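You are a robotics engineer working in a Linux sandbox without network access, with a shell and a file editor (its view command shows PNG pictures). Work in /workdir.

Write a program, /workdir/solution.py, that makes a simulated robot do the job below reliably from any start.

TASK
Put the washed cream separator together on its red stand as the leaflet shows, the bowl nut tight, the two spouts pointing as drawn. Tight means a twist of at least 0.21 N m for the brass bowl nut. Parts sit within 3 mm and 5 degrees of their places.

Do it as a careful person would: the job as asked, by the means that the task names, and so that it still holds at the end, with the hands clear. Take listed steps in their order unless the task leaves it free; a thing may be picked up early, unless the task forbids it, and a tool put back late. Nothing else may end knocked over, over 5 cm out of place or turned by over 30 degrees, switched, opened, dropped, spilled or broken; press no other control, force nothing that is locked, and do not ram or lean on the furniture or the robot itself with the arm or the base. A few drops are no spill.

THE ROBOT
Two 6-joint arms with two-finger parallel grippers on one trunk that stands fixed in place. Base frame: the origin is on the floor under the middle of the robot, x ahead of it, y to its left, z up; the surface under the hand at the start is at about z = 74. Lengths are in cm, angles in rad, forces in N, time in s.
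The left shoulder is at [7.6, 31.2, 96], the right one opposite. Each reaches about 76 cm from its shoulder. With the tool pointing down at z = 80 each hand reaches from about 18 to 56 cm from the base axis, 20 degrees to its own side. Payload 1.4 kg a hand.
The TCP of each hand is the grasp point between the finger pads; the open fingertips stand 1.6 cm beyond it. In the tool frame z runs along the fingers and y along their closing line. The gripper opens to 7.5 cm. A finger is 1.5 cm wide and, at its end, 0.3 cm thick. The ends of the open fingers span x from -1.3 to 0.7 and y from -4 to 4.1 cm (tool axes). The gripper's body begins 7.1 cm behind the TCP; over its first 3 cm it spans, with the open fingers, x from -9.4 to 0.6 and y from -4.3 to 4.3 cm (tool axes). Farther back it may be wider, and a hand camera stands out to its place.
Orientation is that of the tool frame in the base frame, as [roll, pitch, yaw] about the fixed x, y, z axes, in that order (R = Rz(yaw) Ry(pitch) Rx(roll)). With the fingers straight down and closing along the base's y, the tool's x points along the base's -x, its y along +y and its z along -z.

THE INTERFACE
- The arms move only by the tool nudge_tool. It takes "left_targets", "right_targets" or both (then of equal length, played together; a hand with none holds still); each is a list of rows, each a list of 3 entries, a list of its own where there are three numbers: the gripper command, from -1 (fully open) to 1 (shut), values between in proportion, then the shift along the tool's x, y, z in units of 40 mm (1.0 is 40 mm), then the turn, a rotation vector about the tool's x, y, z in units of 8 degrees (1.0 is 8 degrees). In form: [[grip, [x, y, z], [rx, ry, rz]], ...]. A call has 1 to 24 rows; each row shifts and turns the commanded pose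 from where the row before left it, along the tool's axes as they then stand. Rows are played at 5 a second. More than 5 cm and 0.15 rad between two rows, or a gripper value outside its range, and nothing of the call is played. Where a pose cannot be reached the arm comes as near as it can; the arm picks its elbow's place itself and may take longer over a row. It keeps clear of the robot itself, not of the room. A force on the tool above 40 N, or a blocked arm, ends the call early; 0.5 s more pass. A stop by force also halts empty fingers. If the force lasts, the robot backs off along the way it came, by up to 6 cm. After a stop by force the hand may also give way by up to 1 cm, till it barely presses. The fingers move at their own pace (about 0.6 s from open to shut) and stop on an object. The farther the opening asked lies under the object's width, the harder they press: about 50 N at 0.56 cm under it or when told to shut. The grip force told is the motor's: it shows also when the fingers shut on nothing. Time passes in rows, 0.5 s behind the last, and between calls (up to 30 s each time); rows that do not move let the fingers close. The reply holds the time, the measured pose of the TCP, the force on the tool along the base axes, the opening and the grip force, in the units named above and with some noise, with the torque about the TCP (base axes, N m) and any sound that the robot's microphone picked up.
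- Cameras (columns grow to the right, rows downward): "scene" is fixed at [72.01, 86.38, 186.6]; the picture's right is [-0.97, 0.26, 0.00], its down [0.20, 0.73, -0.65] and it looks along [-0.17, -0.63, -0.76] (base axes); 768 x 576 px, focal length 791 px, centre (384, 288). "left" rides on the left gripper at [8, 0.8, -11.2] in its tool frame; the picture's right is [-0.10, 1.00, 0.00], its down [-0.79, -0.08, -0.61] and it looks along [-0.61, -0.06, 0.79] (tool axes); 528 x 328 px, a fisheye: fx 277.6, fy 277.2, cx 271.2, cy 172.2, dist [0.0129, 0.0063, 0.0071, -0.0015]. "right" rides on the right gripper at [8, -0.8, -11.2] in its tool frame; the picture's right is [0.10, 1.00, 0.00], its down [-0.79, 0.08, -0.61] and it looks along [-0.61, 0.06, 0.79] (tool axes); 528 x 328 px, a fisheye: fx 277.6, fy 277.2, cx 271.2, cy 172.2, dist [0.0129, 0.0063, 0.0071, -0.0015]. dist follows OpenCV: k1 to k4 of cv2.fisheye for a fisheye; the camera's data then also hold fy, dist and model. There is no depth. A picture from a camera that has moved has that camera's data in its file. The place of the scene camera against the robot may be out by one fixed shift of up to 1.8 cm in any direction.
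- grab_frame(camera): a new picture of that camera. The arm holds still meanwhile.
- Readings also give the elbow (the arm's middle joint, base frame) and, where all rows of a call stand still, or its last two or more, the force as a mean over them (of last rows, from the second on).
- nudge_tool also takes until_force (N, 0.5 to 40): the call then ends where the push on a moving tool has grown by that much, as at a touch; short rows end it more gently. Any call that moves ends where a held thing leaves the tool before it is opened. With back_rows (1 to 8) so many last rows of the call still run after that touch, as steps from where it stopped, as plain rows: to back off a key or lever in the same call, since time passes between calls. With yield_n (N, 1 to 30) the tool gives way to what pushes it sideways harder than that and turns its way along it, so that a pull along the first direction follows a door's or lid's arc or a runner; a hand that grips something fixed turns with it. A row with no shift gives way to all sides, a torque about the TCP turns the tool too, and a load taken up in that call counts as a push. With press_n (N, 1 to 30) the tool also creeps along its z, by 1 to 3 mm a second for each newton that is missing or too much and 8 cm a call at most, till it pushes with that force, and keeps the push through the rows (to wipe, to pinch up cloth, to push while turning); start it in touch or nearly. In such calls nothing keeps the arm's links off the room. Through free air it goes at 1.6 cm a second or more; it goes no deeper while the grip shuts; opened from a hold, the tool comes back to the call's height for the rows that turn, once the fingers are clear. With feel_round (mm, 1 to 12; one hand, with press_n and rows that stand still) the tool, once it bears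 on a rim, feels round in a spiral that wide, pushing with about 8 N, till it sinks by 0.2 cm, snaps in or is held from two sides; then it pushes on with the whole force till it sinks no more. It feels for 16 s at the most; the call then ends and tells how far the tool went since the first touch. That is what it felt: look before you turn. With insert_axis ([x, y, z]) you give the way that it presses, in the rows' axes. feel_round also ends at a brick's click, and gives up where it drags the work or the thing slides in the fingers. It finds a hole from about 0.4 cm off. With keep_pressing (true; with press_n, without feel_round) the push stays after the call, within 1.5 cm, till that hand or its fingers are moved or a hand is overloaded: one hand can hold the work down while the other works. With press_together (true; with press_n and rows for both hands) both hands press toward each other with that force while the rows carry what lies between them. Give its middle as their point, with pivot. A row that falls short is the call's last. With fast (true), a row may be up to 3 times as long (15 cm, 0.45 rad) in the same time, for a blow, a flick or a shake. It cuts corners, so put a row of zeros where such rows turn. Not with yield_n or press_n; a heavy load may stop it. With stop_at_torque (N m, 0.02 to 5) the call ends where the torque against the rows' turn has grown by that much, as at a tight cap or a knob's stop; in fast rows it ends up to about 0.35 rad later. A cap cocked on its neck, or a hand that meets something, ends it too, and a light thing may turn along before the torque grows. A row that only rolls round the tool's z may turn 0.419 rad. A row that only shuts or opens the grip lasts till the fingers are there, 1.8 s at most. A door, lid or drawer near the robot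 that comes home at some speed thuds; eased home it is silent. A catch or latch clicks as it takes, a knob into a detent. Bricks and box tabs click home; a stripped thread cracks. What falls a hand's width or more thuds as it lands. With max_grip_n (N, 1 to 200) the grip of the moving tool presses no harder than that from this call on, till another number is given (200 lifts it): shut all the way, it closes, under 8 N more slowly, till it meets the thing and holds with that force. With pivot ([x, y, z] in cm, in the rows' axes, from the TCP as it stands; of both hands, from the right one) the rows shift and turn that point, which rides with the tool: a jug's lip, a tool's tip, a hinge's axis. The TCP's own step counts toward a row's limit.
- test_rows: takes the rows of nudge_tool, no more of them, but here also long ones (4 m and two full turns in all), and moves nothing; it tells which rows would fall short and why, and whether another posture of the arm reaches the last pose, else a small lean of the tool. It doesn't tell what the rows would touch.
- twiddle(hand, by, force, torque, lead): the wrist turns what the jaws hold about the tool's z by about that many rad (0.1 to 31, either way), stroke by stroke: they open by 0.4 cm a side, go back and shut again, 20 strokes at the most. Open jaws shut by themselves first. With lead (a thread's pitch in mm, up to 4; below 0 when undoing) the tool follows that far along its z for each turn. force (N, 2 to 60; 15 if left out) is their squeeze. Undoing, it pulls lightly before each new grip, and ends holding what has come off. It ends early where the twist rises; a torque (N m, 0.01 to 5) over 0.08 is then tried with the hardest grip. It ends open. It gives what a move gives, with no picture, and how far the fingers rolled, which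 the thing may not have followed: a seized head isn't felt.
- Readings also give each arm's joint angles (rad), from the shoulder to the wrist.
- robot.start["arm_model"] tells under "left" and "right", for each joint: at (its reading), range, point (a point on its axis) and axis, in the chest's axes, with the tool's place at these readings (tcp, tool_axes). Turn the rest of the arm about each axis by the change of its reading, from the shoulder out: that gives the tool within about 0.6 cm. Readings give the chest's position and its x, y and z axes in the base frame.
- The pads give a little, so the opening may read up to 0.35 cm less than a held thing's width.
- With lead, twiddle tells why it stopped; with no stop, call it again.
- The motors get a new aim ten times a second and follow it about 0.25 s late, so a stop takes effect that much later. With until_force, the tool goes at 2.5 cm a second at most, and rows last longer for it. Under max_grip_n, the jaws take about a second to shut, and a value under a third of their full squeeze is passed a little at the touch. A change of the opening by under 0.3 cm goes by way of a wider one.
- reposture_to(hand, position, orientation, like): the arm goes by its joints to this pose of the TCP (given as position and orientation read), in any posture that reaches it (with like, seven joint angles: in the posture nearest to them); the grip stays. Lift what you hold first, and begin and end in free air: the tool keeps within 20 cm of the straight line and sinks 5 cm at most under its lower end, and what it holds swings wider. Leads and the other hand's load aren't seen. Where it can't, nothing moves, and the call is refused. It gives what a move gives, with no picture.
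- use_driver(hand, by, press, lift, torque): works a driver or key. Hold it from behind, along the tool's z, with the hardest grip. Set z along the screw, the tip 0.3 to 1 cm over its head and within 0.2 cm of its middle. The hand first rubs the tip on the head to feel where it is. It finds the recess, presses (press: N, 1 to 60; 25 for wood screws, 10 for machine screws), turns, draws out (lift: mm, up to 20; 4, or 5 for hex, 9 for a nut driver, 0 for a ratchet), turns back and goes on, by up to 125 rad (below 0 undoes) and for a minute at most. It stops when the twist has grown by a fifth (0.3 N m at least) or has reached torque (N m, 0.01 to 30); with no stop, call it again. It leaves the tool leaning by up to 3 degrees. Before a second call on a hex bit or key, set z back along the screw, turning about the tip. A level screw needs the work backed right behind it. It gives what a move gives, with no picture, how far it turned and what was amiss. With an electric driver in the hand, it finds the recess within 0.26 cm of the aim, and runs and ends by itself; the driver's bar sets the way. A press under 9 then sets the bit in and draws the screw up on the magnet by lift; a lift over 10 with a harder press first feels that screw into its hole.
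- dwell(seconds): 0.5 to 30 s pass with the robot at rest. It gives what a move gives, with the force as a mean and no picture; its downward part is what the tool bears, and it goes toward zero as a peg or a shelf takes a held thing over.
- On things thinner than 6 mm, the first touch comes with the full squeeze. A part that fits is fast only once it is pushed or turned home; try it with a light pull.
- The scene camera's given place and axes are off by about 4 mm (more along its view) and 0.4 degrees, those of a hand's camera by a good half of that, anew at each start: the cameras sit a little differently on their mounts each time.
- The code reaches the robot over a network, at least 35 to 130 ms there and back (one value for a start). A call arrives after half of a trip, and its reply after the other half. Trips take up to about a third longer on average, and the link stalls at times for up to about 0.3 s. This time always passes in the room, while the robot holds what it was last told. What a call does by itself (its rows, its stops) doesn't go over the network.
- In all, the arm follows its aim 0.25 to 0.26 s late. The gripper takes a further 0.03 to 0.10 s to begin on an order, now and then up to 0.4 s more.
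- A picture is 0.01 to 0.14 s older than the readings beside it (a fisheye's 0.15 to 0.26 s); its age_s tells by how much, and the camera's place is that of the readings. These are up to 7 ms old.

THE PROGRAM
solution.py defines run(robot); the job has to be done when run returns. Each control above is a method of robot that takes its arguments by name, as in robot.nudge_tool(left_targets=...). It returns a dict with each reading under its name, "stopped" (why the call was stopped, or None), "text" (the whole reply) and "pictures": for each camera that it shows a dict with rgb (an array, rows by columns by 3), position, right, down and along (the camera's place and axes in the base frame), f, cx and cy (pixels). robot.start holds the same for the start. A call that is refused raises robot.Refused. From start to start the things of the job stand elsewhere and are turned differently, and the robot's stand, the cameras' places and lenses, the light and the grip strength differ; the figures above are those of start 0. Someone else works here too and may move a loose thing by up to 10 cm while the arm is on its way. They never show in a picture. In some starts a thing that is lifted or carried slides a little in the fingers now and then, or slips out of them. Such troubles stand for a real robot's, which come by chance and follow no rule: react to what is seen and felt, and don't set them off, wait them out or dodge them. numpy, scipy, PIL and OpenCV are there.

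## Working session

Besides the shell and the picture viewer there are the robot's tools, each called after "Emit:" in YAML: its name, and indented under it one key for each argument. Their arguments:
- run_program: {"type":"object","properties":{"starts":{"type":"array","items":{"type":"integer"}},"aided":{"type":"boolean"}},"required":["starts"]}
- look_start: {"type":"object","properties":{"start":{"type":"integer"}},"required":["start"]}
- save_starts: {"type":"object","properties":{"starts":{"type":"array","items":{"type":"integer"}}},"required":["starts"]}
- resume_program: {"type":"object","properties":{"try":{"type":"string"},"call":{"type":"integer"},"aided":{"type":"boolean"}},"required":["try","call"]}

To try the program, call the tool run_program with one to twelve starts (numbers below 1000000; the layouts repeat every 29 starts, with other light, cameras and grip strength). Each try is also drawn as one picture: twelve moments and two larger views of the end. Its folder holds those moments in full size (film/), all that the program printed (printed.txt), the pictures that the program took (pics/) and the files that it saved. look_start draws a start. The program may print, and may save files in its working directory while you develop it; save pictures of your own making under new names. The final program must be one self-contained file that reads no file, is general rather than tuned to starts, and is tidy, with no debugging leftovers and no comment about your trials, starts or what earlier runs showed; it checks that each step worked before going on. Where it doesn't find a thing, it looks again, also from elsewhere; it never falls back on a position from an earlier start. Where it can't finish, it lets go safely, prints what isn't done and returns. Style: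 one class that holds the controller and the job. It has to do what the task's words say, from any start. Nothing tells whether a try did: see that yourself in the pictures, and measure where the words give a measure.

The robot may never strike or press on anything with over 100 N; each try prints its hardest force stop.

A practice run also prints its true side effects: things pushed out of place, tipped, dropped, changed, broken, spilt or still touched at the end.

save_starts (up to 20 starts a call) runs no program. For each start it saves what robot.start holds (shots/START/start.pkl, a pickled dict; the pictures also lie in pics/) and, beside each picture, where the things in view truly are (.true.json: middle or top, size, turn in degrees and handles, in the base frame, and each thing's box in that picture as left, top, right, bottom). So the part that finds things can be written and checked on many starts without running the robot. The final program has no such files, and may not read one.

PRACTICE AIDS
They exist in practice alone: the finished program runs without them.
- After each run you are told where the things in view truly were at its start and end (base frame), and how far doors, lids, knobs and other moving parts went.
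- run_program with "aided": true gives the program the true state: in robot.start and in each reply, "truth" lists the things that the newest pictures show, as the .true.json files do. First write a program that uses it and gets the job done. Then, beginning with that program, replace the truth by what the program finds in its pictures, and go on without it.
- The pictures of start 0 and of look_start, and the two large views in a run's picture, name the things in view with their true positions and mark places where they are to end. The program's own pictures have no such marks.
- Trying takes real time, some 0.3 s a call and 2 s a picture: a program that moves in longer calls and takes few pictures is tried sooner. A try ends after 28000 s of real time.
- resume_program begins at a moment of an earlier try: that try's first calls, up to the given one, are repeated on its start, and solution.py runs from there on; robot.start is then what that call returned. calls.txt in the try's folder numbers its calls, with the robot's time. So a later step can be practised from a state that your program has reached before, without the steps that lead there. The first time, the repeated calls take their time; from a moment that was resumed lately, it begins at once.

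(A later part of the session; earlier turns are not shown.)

```bash
cd /workdir; tail -12 runs/023_start5/trace.txt | cut -c1-260; for s in 26 6; do grep -A12 TURNPLAN runs/023_start$s/trace.txt | grep -E "TURNPLAN|shut" | cut -c1-170;  sed -n '/TURNPLAN/,$p' runs/023_start$s/trace.txt | grep LOOK | sed 's/.*nut([^ ]* [^ ]* \([0-9.]*\)).* t\([0-9]*\) y\(.*\)\.0/\1 t\2 y\3/' | tr '\n' ';'; echo; tail -10 runs/023_start$s/trace.txt | cut -c1-240; done
```

```text
329   l settle (47.4 3.4 90.7) miss (-0.04 -0.15 0.03) (-0.1 0.0 -0.1) F(0 -1 -3) Tz0.05/0.02 w4.44 g0.1 
330   l shut F(1 -1 1) Tz0.0/0.07 w2.84 g18.9 
331   l tighten (48.8 4.0 90.5) miss (-0.03 0.11 -0.23) (-0.5 0.3 -0.6) F(-2 0 0) Tz0.05/-0.02 w2.84 g19.3 
332   l open F(-4 1 0) Tz0.01/0.07 w4.43 g0.1 
333   l tighten (47.4 3.4 90.7) miss (0.36 0.26 -0.08) (0.0 -0.0 0.3) F(-1 0 -0) Tz0.0/0.01 w4.43 g0.1 
334 LOOK left ok 3 lost ['hood0.26'] True 0.56 nut(48.65 2.53 89.32) base(48.1 2.8 81.6) t3 y76.0
335   l settle (47.4 3.4 90.8) miss (-0.04 -0.01 -0.07) (0.1 0.0 -0.1) F(-2 1 0) Tz-0.03/0.02 w4.43 g0.1 
336   l shut F(-1 -0 1) Tz-0.03/0.07 w2.87 g16.5 
337   l tighten (48.8 4.1 90.5) miss (-0.16 0.12 -0.58) (-0.3 0.8 -0.7) F(-10 1 0) Tz-0.05/-0.03 w0.0 g38.8 stopped in row 14 (left hand): the held thing left the tool; the commanded pose is now the measured one
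338   l open F(-3 0 -0) Tz0.02/0.03 w4.44 g0.2 
339   l tighten (47.4 3.4 90.8) miss (0.42 0.07 0.50) (-0.1 -0.7 1.1) F(2 -1 -1) Tz-0.1/0.05 w4.42 g0.2 
340 LOOK left ok 3 lost ['nut0.24', 'ring0.27', 'hood0.14'] False 0.24 nut(48.64 2.50 89.31) base(48.0 2.0 81.2) t13 y76.0
TURNPLAN cost 1.9 turner right tilt 0 from 10 by 120 | hold tilt 78 askew 3 back 0.7 0.9s
111   l shut F(-3 6 0) Tz0.03/-0.06 w6.89 g30.7 
90.03 t0 y0;90.02 t0 y0;89.99 t0 y0;89.92 t0 y-1;89.88 t0 y-1;89.88 t0 y-1;89.82 t0 y-1;89.74 t0 y-1;89.65 t0 y-1;89.58 t0 y-1;89.51 t0 y-1;89.45 t1 y-1;89.40 t1 y-1;89.34 t1 y-1;89.32 t1 y-1;89.27 t1 y-1;89.21 t1 y-1;89.19 t1 y-1;89.14 t1 y-1;89.14 t1 y-1;89.08 t1 y-1;89.09 t1 y-1;89.09 t12 y-1;
231   r open F(3 -1 0) Tz0.08/-0.07 w4.46 g0.0 
232   r tighten (38.7 -35.5 90.9) miss (0.33 0.75 -0.08) (-0.7 0.8 2.1) F(1 0 1) Tz-0.04/-0.02 w4.46 g0.5 
233 LOOK right ok 10 lost [] True 0.61 nut(39.01 -35.52 89.09) base(39.5 -35.4 81.8) t1 y-1.0
234   r settle (38.8 -35.5 90.9) miss (0.23 0.08 -0.01) (0.2 -0.3 -0.5) F(-5 1 -2) Tz0.06/-0.02 w4.46 g0.0 
235   r settle (38.8 -35.5 90.9) miss (0.13 0.03 -0.05) (0.2 -0.2 -0.5) F(-5 1 -1) Tz-0.02/-0.01 w4.46 g0.0 
236   r shut F(0 -0 0) Tz0.04/-0.04 w2.87 g16.3 
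237   r tighten (39.2 -35.3 90.7) miss (-0.64 -0.81 -0.86) (-4.2 5.3 -25.7) F(4 -1 1) Tz0.0/0.0 w0.0 g21.7 stopped in row 16 (right hand): the held thing left the tool; the commanded pose is now the measured one
238   r open F(-1 2 -1) Tz0.04/-0.01 w4.41 g0.0 
239   r tighten (38.8 -35.5 90.9) miss (0.88 0.51 0.02) (1.6 -2.1 -0.2) F(4 -2 1) Tz-0.07/0.03 w4.45 g0.5 
240 LOOK right ok 4 lost ['stand0.28', 'nut0.10', 'silver disc0.27', 'silver disc0.21', 'base0.27', 'hood0.18'] False 0.10 nut(39.02 -35.49 89.09) base(39.9 -36.2 81.1) t12 y-1.0
TURNPLAN cost 3.1 turner right tilt 78 from 54 by 60 | hold tilt 78 askew -68 back 0.7 1.2s
125   l shut F(-6 -0 1) Tz-0.07/0.02 w6.91 g25.6 
90.07 t0 y26;90.07 t0 y26;90.05 t0 y26;89.97 t1 y25;89.93 t2 y25;89.89 t2 y25;89.87 t4 y24;89.85 t4 y24;89.83 t15 y21;89.81 t18 y20;89.81 t19 y20;89.81 t20 y20;89.81 t20 y20;89.80 t21 y20;89.80 t21 y19;89.80 t22 y19;89.80 t23 y19;89.80 t24 y19;89.80 t24 y18;89.80 t24 y18;89.80 t23 y19;89.80 t24 y18;89.80 t24 y18;89.80 t24 y18;89.80 t24 y18;89.80 t23 y18;89.80 t23 y18;89.80 t23 y18;89.80 t23 y18;89.80 t23 y18;89.80 t23 y18;89.80 t23 y18;89.80 t23 y18;89.80 t23 y18;89.80 t23 y18;89.80 t22 y18;89.80 t23 y18;89.80 t23 y18;89.80 t23 y18;89.80 t23 y18;89.80 t23 y18;89.80 t23 y18;89.80 t23 y18;88.68 t24 y18;88.53 t24 y18;
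396   r tighten (56.9 7.5 90.6) miss (-0.21 1.06 1.20) (0.5 -0.1 -0.2) F(-1 -0 -0) Tz0.03/-0.02 w0.02 g7.0 
397   r open F(0 -0 0) Tz-0.05/-0.05 w4.36 g0.0 
398   r tighten (58.1 6.8 90.9) miss (-0.40 1.02 0.96) (0.7 0.0 0.5) F(-6 -2 1) Tz-0.05/0.01 w4.36 g0.0 
399 LOOK right ok 5 lost ['yellow spout0.04', 'ring0.12', 'tank0.06', 'base0.19', 'hood0.12'] True 0.37 nut(58.72 8.05 88.68) base(58.4 9.7 80.5) t24 y18.0
400   r settle (58.1 6.8 89.8) miss (0.10 0.02 0.04) (0.1 0.1 -0.1) F(1 0 1) Tz0.01/-0.03 w4.36 g0.1 
401   r shut F(3 0 0) Tz-0.02/-0.02 w0.0 g15.0 
402   r tighten (56.9 7.5 89.5) miss (-0.24 1.19 1.21) (0.7 0.2 0.2) F(2 -0 -1) Tz-0.01/0.01 w0.0 g14.9 
403   r open F(-1 -6 -1) Tz0.11/0.04 w4.43 g0.1 
404   r tighten (58.1 6.8 89.8) miss (-0.35 0.99 0.85) (0.2 0.4 0.6) F(-8 -1 1) Tz-0.03/-0.03 w4.42 g0.1 
405 LOOK right ok 5 lost ['yellow spout0.05', 'ring0.14', 'tank0.06', 'base0.16', 'hood0.14'] True 0.43 nut(58.79 8.20 88.53) base(58.4 9.7 80.5) t24 y18.0
```

```bash
cd /workdir; grep -A1 "r shut" runs/023_start26/trace.txt | grep tighten | tail -7 | cut -c1-150; sed -n '/PLAN ring/,/CK 1/p' runs/023_start18/trace.txt | cut -c1-190 | tail -19; for s in 26 5 6; do sed -n '/PLAN ring/,/CK 1/p' runs/023_start$s/trace.txt | grep -E "PLAN|LOOK" | sed 's/LOOK.*\]//' | cut -c1-110; done
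```

```text
197   r tighten (39.1 -35.3 90.9) miss (0.17 0.39 -0.27) (-1.2 0.9 0.8) F(5 -1 4) Tz0.04/-0.04 w2.88 g15.8 
204   r tighten (39.1 -35.3 90.8) miss (0.24 0.46 -0.12) (-0.8 1.0 0.6) F(4 -1 -1) Tz0.04/-0.05 w2.85 g16.6 
210   r tighten (39.1 -35.3 90.8) miss (0.20 0.43 -0.22) (-1.1 1.0 0.5) F(5 -1 1) Tz0.11/-0.03 w2.87 g15.6 
216   r tighten (39.1 -35.3 90.7) miss (0.14 0.40 -0.25) (-1.4 1.3 1.0) F(4 -0 1) Tz0.02/-0.01 w2.88 g16.1 
223   r tighten (39.2 -35.3 90.7) miss (0.19 0.44 -0.24) (-1.1 1.1 -0.0) F(5 0 -0) Tz0.17/-0.1 w2.89 g16.0 
230   r tighten (39.2 -35.3 90.7) miss (0.44 0.78 -0.14) (-0.4 0.5 0.4) F(4 -2 1) Tz0.17/-0.16 w2.85 g15.8 
237   r tighten (39.2 -35.3 90.7) miss (-0.64 -0.81 -0.86) (-4.2 5.3 -25.7) F(4 -1 1) Tz0.0/0.0 w0.0 g21.7 stopped in row 16 (right hand): the held th
56   r settle (40.2 -39.6 84.1) miss (0.01 0.04 -0.03) (0.0 0.1 0.0) F(-0 0 1) Tz-0.02/0.04 w6.43 g8.1 
57   r lower (40.2 -39.6 83.8) miss (-0.08 -0.07 -0.20) (0.1 0.2 -0.2) F(-2 1 4) Tz-0.02/0.0 w6.45 g8.1 
58   r lower (40.2 -39.6 83.4) miss (-0.20 0.02 -0.43) (0.5 1.2 -0.4) F(0 -0 5) Tz0.04/-0.01 w6.45 g8.2 
59 LOOK right ok 9 lost ['yellow spout0.09'] True 0.87 ring(43.01 -38.90 83.46) lean17.1 TRUE(-0.41 -0.10 -1.46) tilt17
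60   r put (40.3 -39.6 92.9) miss (-0.08 -0.02 0.09) (0.0 -0.1 0.2) F(1 -1 -4) Tz-0.02/0.0 w6.43 g7.7 
    route risk 0.37 legs 2 top 94 0.5s
61   r travel (40.0 -38.6 93.7) miss (-0.13 -0.09 -0.04) (0.1 0.1 -0.5) F(-4 0 -1) Tz0.0/0.0 w6.43 g7.6 
62 LOOK right ok 5 lost ['hood0.27'] True 0.83 ring(43.54 -39.26 92.70) lean0.4 TRUE(-1.34 0.66 -0.20) tilt0
63   r lower (39.3 -38.1 92.2) miss (0.12 -0.00 0.14) (-0.2 -0.5 0.1) F(1 -0 2) Tz0.02/-0.03 w6.43 g8.2 
64 LOOK right ok 7 lost ['hood0.23'] True 0.85 ring(42.51 -39.06 90.85) lean0.4 TRUE(-1.41 0.76 -0.15) tilt1
65   r lower (39.1 -38.1 84.6) miss (-0.01 -0.07 0.03) (0.0 0.2 0.0) F(-1 -1 2) Tz0.06/-0.01 w6.43 g7.9 
66   r settle (39.1 -38.1 84.4) miss (0.02 -0.03 0.07) (0.0 -0.1 0.3) F(-2 0 1) Tz0.06/0.02 w6.43 g7.8 
67   r lower (39.1 -38.1 84.2) miss (0.01 0.09 -0.05) (-0.1 -0.0 0.2) F(-1 1 1) Tz-0.06/0.0 w6.43 g8.3 
68   r lower (39.1 -38.1 83.8) miss (-0.15 0.06 -0.26) (0.1 0.5 -0.1) F(-1 1 4) Tz-0.04/0.02 w6.43 g7.7 
69 LOOK right ok 7 lost [] True 0.80 ring(42.61 -39.11 83.06) lean0.6 TRUE(-1.41 0.81 -0.06) tilt1
70   r open F(-1 -0 1) Tz0.01/0.04 w7.5 g0.1 
71   r let_go (39.2 -38.1 93.0) miss (0.00 0.10 0.10) (0.1 0.2 0.2) F(-0 0 -2) Tz-0.03/0.0 w7.5 g0.0 
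72 LOOK right ok 5 lost ['holder0.20', 'hood0.26'] None - ring(42.49 -39.09 82.60) TRUE(-1.19 0.69 -1.40) tilt22
CK 1 72
PLAN ring right cost 0.38 tilt 40 askew 50 floor -0.1 (-1.0 0.0 1.5) 2.0s
43  True 0.51 ring(26.56 -22.43 75.38) TRUE(0.54 0.13 0.02) tilt0
48  True 0.53 ring(26.45 -22.16 76.79) lean0.2 TRUE(0.45 -0.14 0.11) tilt0
50  True 0.45 ring(38.81 -35.50 92.83) lean0.5 TRUE(0.29 0.20 -0.13) tilt0
52  True 0.46 ring(39.06 -35.59 90.97) lean0.4 TRUE(0.34 0.29 -0.07) tilt1
59  True 0.48 ring(38.90 -35.71 82.84) lean2.4 TRUE(0.40 0.21 -0.24) tilt3
62  True 0.53 ring(38.81 -35.73 82.64) TRUE(0.49 0.23 -0.14) tilt4
PLAN ring left cost 0.15 tilt 45 askew 3 floor -0.1 (-1.1 0.0 1.4) 1.8s
44  True 0.57 ring(32.30 5.68 75.39) TRUE(-0.50 0.12 0.01) tilt0
50  True 0.56 ring(32.36 5.74 76.93) lean0.2 TRUE(-0.56 0.06 -0.03) tilt0
52  True 0.55 ring(48.26 2.63 92.43) lean0.7 TRUE(-0.56 0.17 -0.03) tilt1
54  True 0.57 ring(48.34 3.03 90.99) lean0.2 TRUE(-0.54 0.07 -0.09) tilt0
61  True 0.56 ring(48.65 2.92 82.83) lean0.4 TRUE(-0.55 0.28 -0.03) tilt0
64  True 0.46 ring(48.46 2.94 82.38) TRUE(-0.36 0.26 0.22) tilt2
PLAN ring left cost 0.30 tilt 45 askew -4 floor -0.1 (-1.1 0.0 1.4) 1.3s
46  True 0.58 ring(44.87 10.65 75.38) TRUE(-0.27 -0.65 0.02) tilt0
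52  True 0.60 ring(45.32 10.30 76.74) lean0.3 TRUE(-0.42 -0.50 -0.04) tilt0
54  True 0.58 ring(58.06 8.40 92.76) lean0.5 TRUE(-0.46 -0.60 -0.16) tilt1
56  True 0.60 ring(58.40 8.59 91.35) lean0.1 TRUE(-0.50 -0.59 -0.15) tilt0
65  True 0.56 ring(58.46 8.64 82.87) lean0.7 TRUE(-0.46 -0.54 -0.07) tilt1
68  True 0.45 ring(58.46 8.59 82.45) TRUE(-0.46 -0.49 0.05) tilt2
```

```bash
cd /workdir; ls; ls src dev; wc -l src/*.py dev/*.py; cat src/a_geom.py
```

```text
dev
leaf.py
pics
runs
shots
solution.py
src
start0
tab.py
v
dev:
V1.pkl
V2.pkl
V3.pkl
V4.pkl
dv.py
e1.py
e2.py
e3.py
e4.py
exp.py
j1.py
j2.py
j3.py
j4.py
j5.py
k1.py
k2.py
k3.py
k4.py
kin.py
lib.py
mk.py
models0.py
mont.py
ov.py
p0.py
p1.py
s1.py
s2.py
s3.py
s4.py
s5.py
s6.py
s7.py
s8.py
s9.py
t1.py
t2.py
t3.py
t4.py
t5.py
t6.py
t7.py
t8.py
t9.py
u1.pkl
u1.py
u2.pkl
u2.py
u3.py
u4.py
u5.py
u6.py
u7.py
u8.py
u9.py
vis.py
w1.py
w2.py
w3.py
w4.py
w5.py
w6.py
w7.py
w8.py
w9.py
x1.py
x2.py
xbase.py

src:
a_geom.py
b_vision.py
c_filter.py
d_find.py
e_plan.py
f_motion.py
g_job.py
   234 src/a_geom.py
   361 src/b_vision.py
   424 src/c_filter.py
   107 src/d_find.py
   154 src/e_plan.py
    80 src/f_motion.py
   156 src/g_job.py
   159 dev/dv.py
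    19 dev/e1.py
    25 dev/e2.py
     9 dev/e3.py
    12 dev/e4.py
    82 dev/exp.py
    17 dev/j1.py
    13 dev/j2.py
    15 dev/j3.py
    20 dev/j4.py
    10 dev/j5.py
     7 dev/k1.py
     5 dev/k2.py
    21 dev/k3.py
     5 dev/k4.py
    35 dev/kin.py
    33 dev/lib.py
     6 dev/mk.py
    17 dev/models0.py
    12 dev/mont.py
     8 dev/ov.py
     7 dev/p0.py
     9 dev/p1.py
    31 dev/s1.py
    15 dev/s2.py
    17 dev/s3.py
    17 dev/s4.py
    15 dev/s5.py
    43 dev/s6.py
     7 dev/s7.py
    16 dev/s8.py
    22 dev/s9.py
     9 dev/t1.py
    20 dev/t2.py
    13 dev/t3.py
    16 dev/t4.py
    22 dev/t5.py
    39 dev/t6.py
     6 dev/t7.py
    15 dev/t8.py
    39 dev/t9.py
    25 dev/u1.py
    27 dev/u2.py
    21 dev/u3.py
    19 dev/u4.py
     8 dev/u5.py
    19 dev/u6.py
    23 dev/u7.py
    26 dev/u8.py
    27 dev/u9.py
    62 dev/vis.py
     8 dev/w1.py
    11 dev/w2.py
     6 dev/w3.py
    17 dev/w4.py
     7 dev/w5.py
    17 dev/w6.py
    15 dev/w7.py
    19 dev/w8.py
    24 dev/w9.py
    22 dev/x1.py
    28 dev/x2.py
    55 dev/xbase.py
  2910 total
"""Puts the cream separator together on its red stand.

Every part is a turned shape of known profile. Its outline is fitted to the edges in the
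pictures, and one Kalman filter holds the places of the parts together with the errors of
the arms and cameras. Lengths are in cm, angles in rad; poses are 4 x 4 matrices.
"""
from collections import Counter
from functools import partial
from itertools import product
from types import SimpleNamespace as Record

import cv2
import numpy as np
from scipy.spatial import ConvexHull
from scipy.spatial.transform import Rotation

UP = np.array([0.0, 0.0, 1.0])
DEG = np.pi / 180
TABLE = 74.0
HANDS = ("left", "right")
SIDE = {"left": 1, "right": -1}
OTHER = {"left": "right", "right": "left"}
SPOTS = np.mgrid[20:80, -80:60, TABLE:TABLE + 1].reshape(3, -1).T


# ---------------------------------------------------------------- poses

def unit(v):
    return v / (np.linalg.norm(v, axis=-1, keepdims=True) + 1e-12)


def wrap(angle):
    return (angle + np.pi) % (2 * np.pi) - np.pi


def heading(angle):
    """The level unit vector at this azimuth."""
    return np.stack([np.cos(angle), np.sin(angle), np.zeros_like(angle, float)], -1)


def azimuth(v):
    return np.arctan2(v[..., 1], v[..., 0])


def spin(vector):
    return Rotation.from_rotvec(vector).as_matrix()


def pose(place=(0, 0, 0), axes=np.eye(3)):
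    place = np.asarray(place, float)
    out = np.zeros(np.broadcast_shapes(place.shape[:-1], axes.shape[:-2]) + (4, 4))
    out[..., :3, :3], out[..., :3, 3], out[..., 3, 3] = axes, place, 1
    return out


def inverse(frame):
    return np.linalg.inv(frame)


def transform(frame, points):
    return np.atleast_2d(points) @ np.swapaxes(frame[..., :3, :3], -1, -2) + frame[..., None, :3, 3]


def stepped(frame, step):
    """The pose shifted by step[:3] and turned about its own origin by step[3:]."""
    return pose(frame[..., :3, 3] + step[..., :3], spin(step[..., 3:]) @ frame[..., :3, :3])


def step_between(start, end):
    turn = Rotation.from_matrix(end[..., :3, :3] @ np.swapaxes(start[..., :3, :3], -1, -2))
    return np.concatenate([end[..., :3, 3] - start[..., :3, 3], turn.as_rotvec()], -1)


def raised(frame, height):
    return pose(height * UP) @ frame


def lean(frame):
    """The angle between a part's axis and the vertical."""
    return np.arccos(np.clip(frame[2, 2], -1, 1))


def turned_about(frame, centre, angle):
    """The pose turned about the vertical through centre."""
    return pose(centre, spin(np.multiply.outer(angle, UP))) @ pose(-centre) @ frame


def level_gap(a, b):
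    return np.linalg.norm((a - b)[..., :2], axis=-1)


def distances(points, others):
    """The distance from each point to each of the others."""
    squares = (points ** 2).sum(-1)[..., None] + (others ** 2).sum(-1) - 2 * points @ others.T
    return np.sqrt(np.maximum(squares, 0))


def line(start, end):
    """Closely spaced poses along the straight way between two poses."""
    return stepped(start, np.linspace(0, 1, 25)[:, None] * step_between(start, end))


def leg_length(leg):
    """The length of a way, with a turn of one radian counting as 12 cm."""
    steps = step_between(leg[:-1], leg[1:])
    return np.linalg.norm(steps * [1, 1, 1, 12, 12, 12], axis=1).sum()


def bearing_of(tool):
    return azimuth(tool[..., :3, 1]) - np.pi / 2


def tool_axes(bearing, tilt):
    """Fingers that close level and lean from straight down by tilt towards bearing."""
    bearing, tilt = np.broadcast_arrays(np.asarray(bearing, float), np.asarray(tilt, float))
    along = np.sin(tilt)[..., None] * heading(bearing) - np.cos(tilt)[..., None] * UP
    across = heading(bearing + np.pi / 2)
    return np.stack([np.cross(across, along), across, along], -1)


# ---------------------------------------------------------------- the arms

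SHOULDER, UPPER_ARM, FOREARM, WRIST, HAND, TCP_OFFSET = 2.0, 26.4, 25.23, 7.38, 16.64, 4.42
JOINT_LOW = np.array([-2.55, -1.53, 0.0, -1.295, -1.53, -2.059])
JOINT_HIGH = np.array([2.55, 2.05, 2.81, 1.776, 1.53, 2.059])


def arm_base(hand):
    return np.array([6.0, 30.0 * SIDE[hand], 96.0])


def joints_for(hand, tool):
    """Swing, shoulder, elbow, wrist pitch, wrist yaw and roll for a pose, and the spare reach."""
    x, z = tool[..., :3, 0], tool[..., :3, 2]
    knuckle = tool[..., :3, 3] - TCP_OFFSET * x - HAND * z - arm_base(hand)
    swing = azimuth(knuckle)
    out, across = heading(swing), heading(swing + np.pi / 2)
    pitch = wrap(np.arctan2((z * out).sum(-1), z[..., 2]) - 2) + 2
    reach = np.hypot(knuckle[..., 0], knuckle[..., 1]) - SHOULDER - WRIST * np.sin(pitch)
    rise = knuckle[..., 2] - WRIST * np.cos(pitch)
    span = np.hypot(reach, rise)
    elbow = np.arccos(np.clip((span ** 2 - UPPER_ARM ** 2 - FOREARM ** 2) / (2 * UPPER_ARM * FOREARM), -1, 1))
    shoulder = np.arctan2(reach, rise) - np.arctan2(FOREARM * np.sin(elbow), UPPER_ARM + FOREARM * np.cos(elbow))
    unrolled = np.cos(pitch)[..., None] * out - np.sin(pitch)[..., None] * UP
    roll = np.arctan2((x * np.cross(z, unrolled)).sum(-1), (x * unrolled).sum(-1))
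    yaw = np.arcsin(np.clip((z * across).sum(-1), -1, 1))
    joints = np.stack([swing, shoulder, elbow, pitch - shoulder - elbow, yaw, roll], -1)
    return joints, UPPER_ARM + FOREARM - span


def arm_chain(hand, joints):
    """The tool's pose, and the places of shoulder, elbow, wrist and knuckle."""
    out, across = heading(joints[..., 0]), heading(joints[..., 0] + np.pi / 2)
    slopes = np.cumsum(joints[..., 1:4], -1)[..., None]
    links = np.sin(slopes) * out[..., None, :] + np.cos(slopes) * UP
    lengths = np.array([[UPPER_ARM], [FOREARM], [WRIST]])
    places = arm_base(hand) + np.cumsum(np.concatenate([SHOULDER * out[..., None, :], lengths * links], -2), -2)
    yaw, roll = joints[..., 4:5], joints[..., 5:6]
    z = np.cos(yaw) * links[..., 2, :] + np.sin(yaw) * across
    unrolled = np.cross(across, links[..., 2, :])
    x = np.cos(roll) * unrolled + np.sin(roll) * np.cross(z, unrolled)
    return pose(places[..., 3, :] + HAND * z + TCP_OFFSET * x, np.stack([x, np.cross(z, x), z], -1)), places


def joint_errors(hand, joints, errors):
    """How far the joints stand from their readings.

    errors holds six fixed offsets, six rates of sag under the arm's weight, and a shift of the
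    tool. The joints' share of that shift grows as the elbow straightens.
    """
    tool, places = arm_chain(hand, joints)
    shoulder, elbow, wrist, knuckle = np.moveaxis(places, -2, 0)
    masses = [(1.2, (shoulder + elbow) / 2), (0.9, (elbow + wrist) / 2), (0.4, knuckle),
              (0.7, knuckle + 7 * tool[..., :3, 2])]
    across = heading(joints[..., 0] + np.pi / 2)
    axes = [across, across, across, np.cross(across, unit(knuckle - wrist))]
    loads = np.zeros(joints.shape)
    for k, (hinge, axis) in enumerate(zip((shoulder, elbow, wrist, knuckle), axes)):
        lever = sum(mass * (centre - hinge) for mass, centre in masses[k:])
        loads[..., k + 1] = (np.cross(lever, -0.0981 * UP) * axis).sum(-1)
    share = wrap(joints_for(hand, pose(1e-3 * errors[..., 12:15]) @ tool)[0] - joints) / 1e-3
    share -= share[..., 2:3] / (1 + (joints[..., 2:3] / 0.09) ** 2) * np.array([0, -0.5, 1, -0.5, 0, 0])
    return errors[..., :6] + errors[..., 6:12] * loads + share


# The finger's cross-sections as (z, x of its back, thickness), and the hand behind it as spheres.
FINGER_SECTIONS = ((1.45, -.5, .3), (.7, -1.2, .4), (-.2, -2, .55), (-1.2, -3, .8), (-2.3, -4, 1.1),
                   (-3.3, -5.1, 1.5), (-4.4, -6.7, 2), (-6, -9.6, 2.7))
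PALM_SPHERES = ([(x, y, -7.5, 1.6) for x in (-8, -5.6, -3.2, -.8) for y in (-3, 0, 3)]
                + [(-4.4, 0, z, 3.2) for z in (-10.5, -13.5, -16.6)] + [(-8, 0, -9.6, 1.9)]
                + [(x, 0, -11.6, 1.1) for x in (0, 2, 4, 6)])
PLATFORM = np.array([(-8, -43.5, 60), (17.8, 43.5, 87.5)])


def arm_spheres(hand, tool, opening):
    """Centres and radii of spheres that fill fingers, hand, camera, wrist and arm, and which are fingers."""
    fingers = [(x, side * (opening + thick) / 2, z, thick / 2) for z, back, thick in FINGER_SECTIONS for side in (-1, 1)
               for x in np.linspace(0.55 - thick / 2, back + thick / 2, round((0.55 - back) / max(thick, 0.8)) + 1)]
    spheres = np.array(fingers + PALM_SPHERES + [(8, 0.8 * SIDE[hand], -11.6, 1.7)])
    joints = joints_for(hand, tool)[0]
    shoulder, elbow, wrist, knuckle = np.moveaxis(arm_chain(hand, joints)[1], -2, 0)
    motor = knuckle - 6.3 * np.cross(heading(joints[..., 0] + np.pi / 2), unit(knuckle - wrist))
    links = ([motor] + [wrist + share * (elbow - wrist) for share in np.linspace(0, 1, 6)]
             + [elbow + share * (shoulder - elbow) for share in np.linspace(0.2, 0.8, 4)])
    centres = np.concatenate([transform(tool, spheres[:, :3]), np.stack(links, -2)], -2)
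    radii = np.r_[spheres[:, 3], [4.5] * len(links)]
    return centres, radii, np.arange(len(radii)) < len(fingers)


def sweep(hand, start, end):
    """Closely spaced poses along the way between two poses that follows the arm's swing."""
    base, ends = arm_base(hand), np.array([start, end])
    swings = azimuth(ends[:, :3, 3] - base)
    bearings = swings + wrap(bearing_of(ends) - swings)
    shares = np.linspace(0, 1, 25)
    places = transform(pose(axes=spin(-swings[:, None] * UP)), (ends[:, :3, 3] - base)[:, None])[:, 0]
    path = line(*pose(places, spin(-bearings[:, None] * UP) @ ends[:, :3, :3]))
    swung, turned = (spin(np.interp(shares, (0, 1), angles)[:, None] * UP) for angles in (swings, bearings))
    return pose(base + (swung @ path[:, :3, 3:])[..., 0], turned @ path[:, :3, :3])


def closeness(gap, least, ample):
    """0 for an ample gap, 1 for the least one that will do, and more below that."""
    return np.maximum((ample - gap) / (ample - least), 0)


def crowding(centres, radii, other_arm):
    """How close each set of spheres comes to the other arm."""
    places, sizes, _ = other_arm
    return closeness((distances(centres, places) - sizes).min(-1) - radii, 0.5, 4).max(-1, initial=0)


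def penalty(risk):
    return risk ** 2 + 20 * np.maximum(risk - 1, 0)
```

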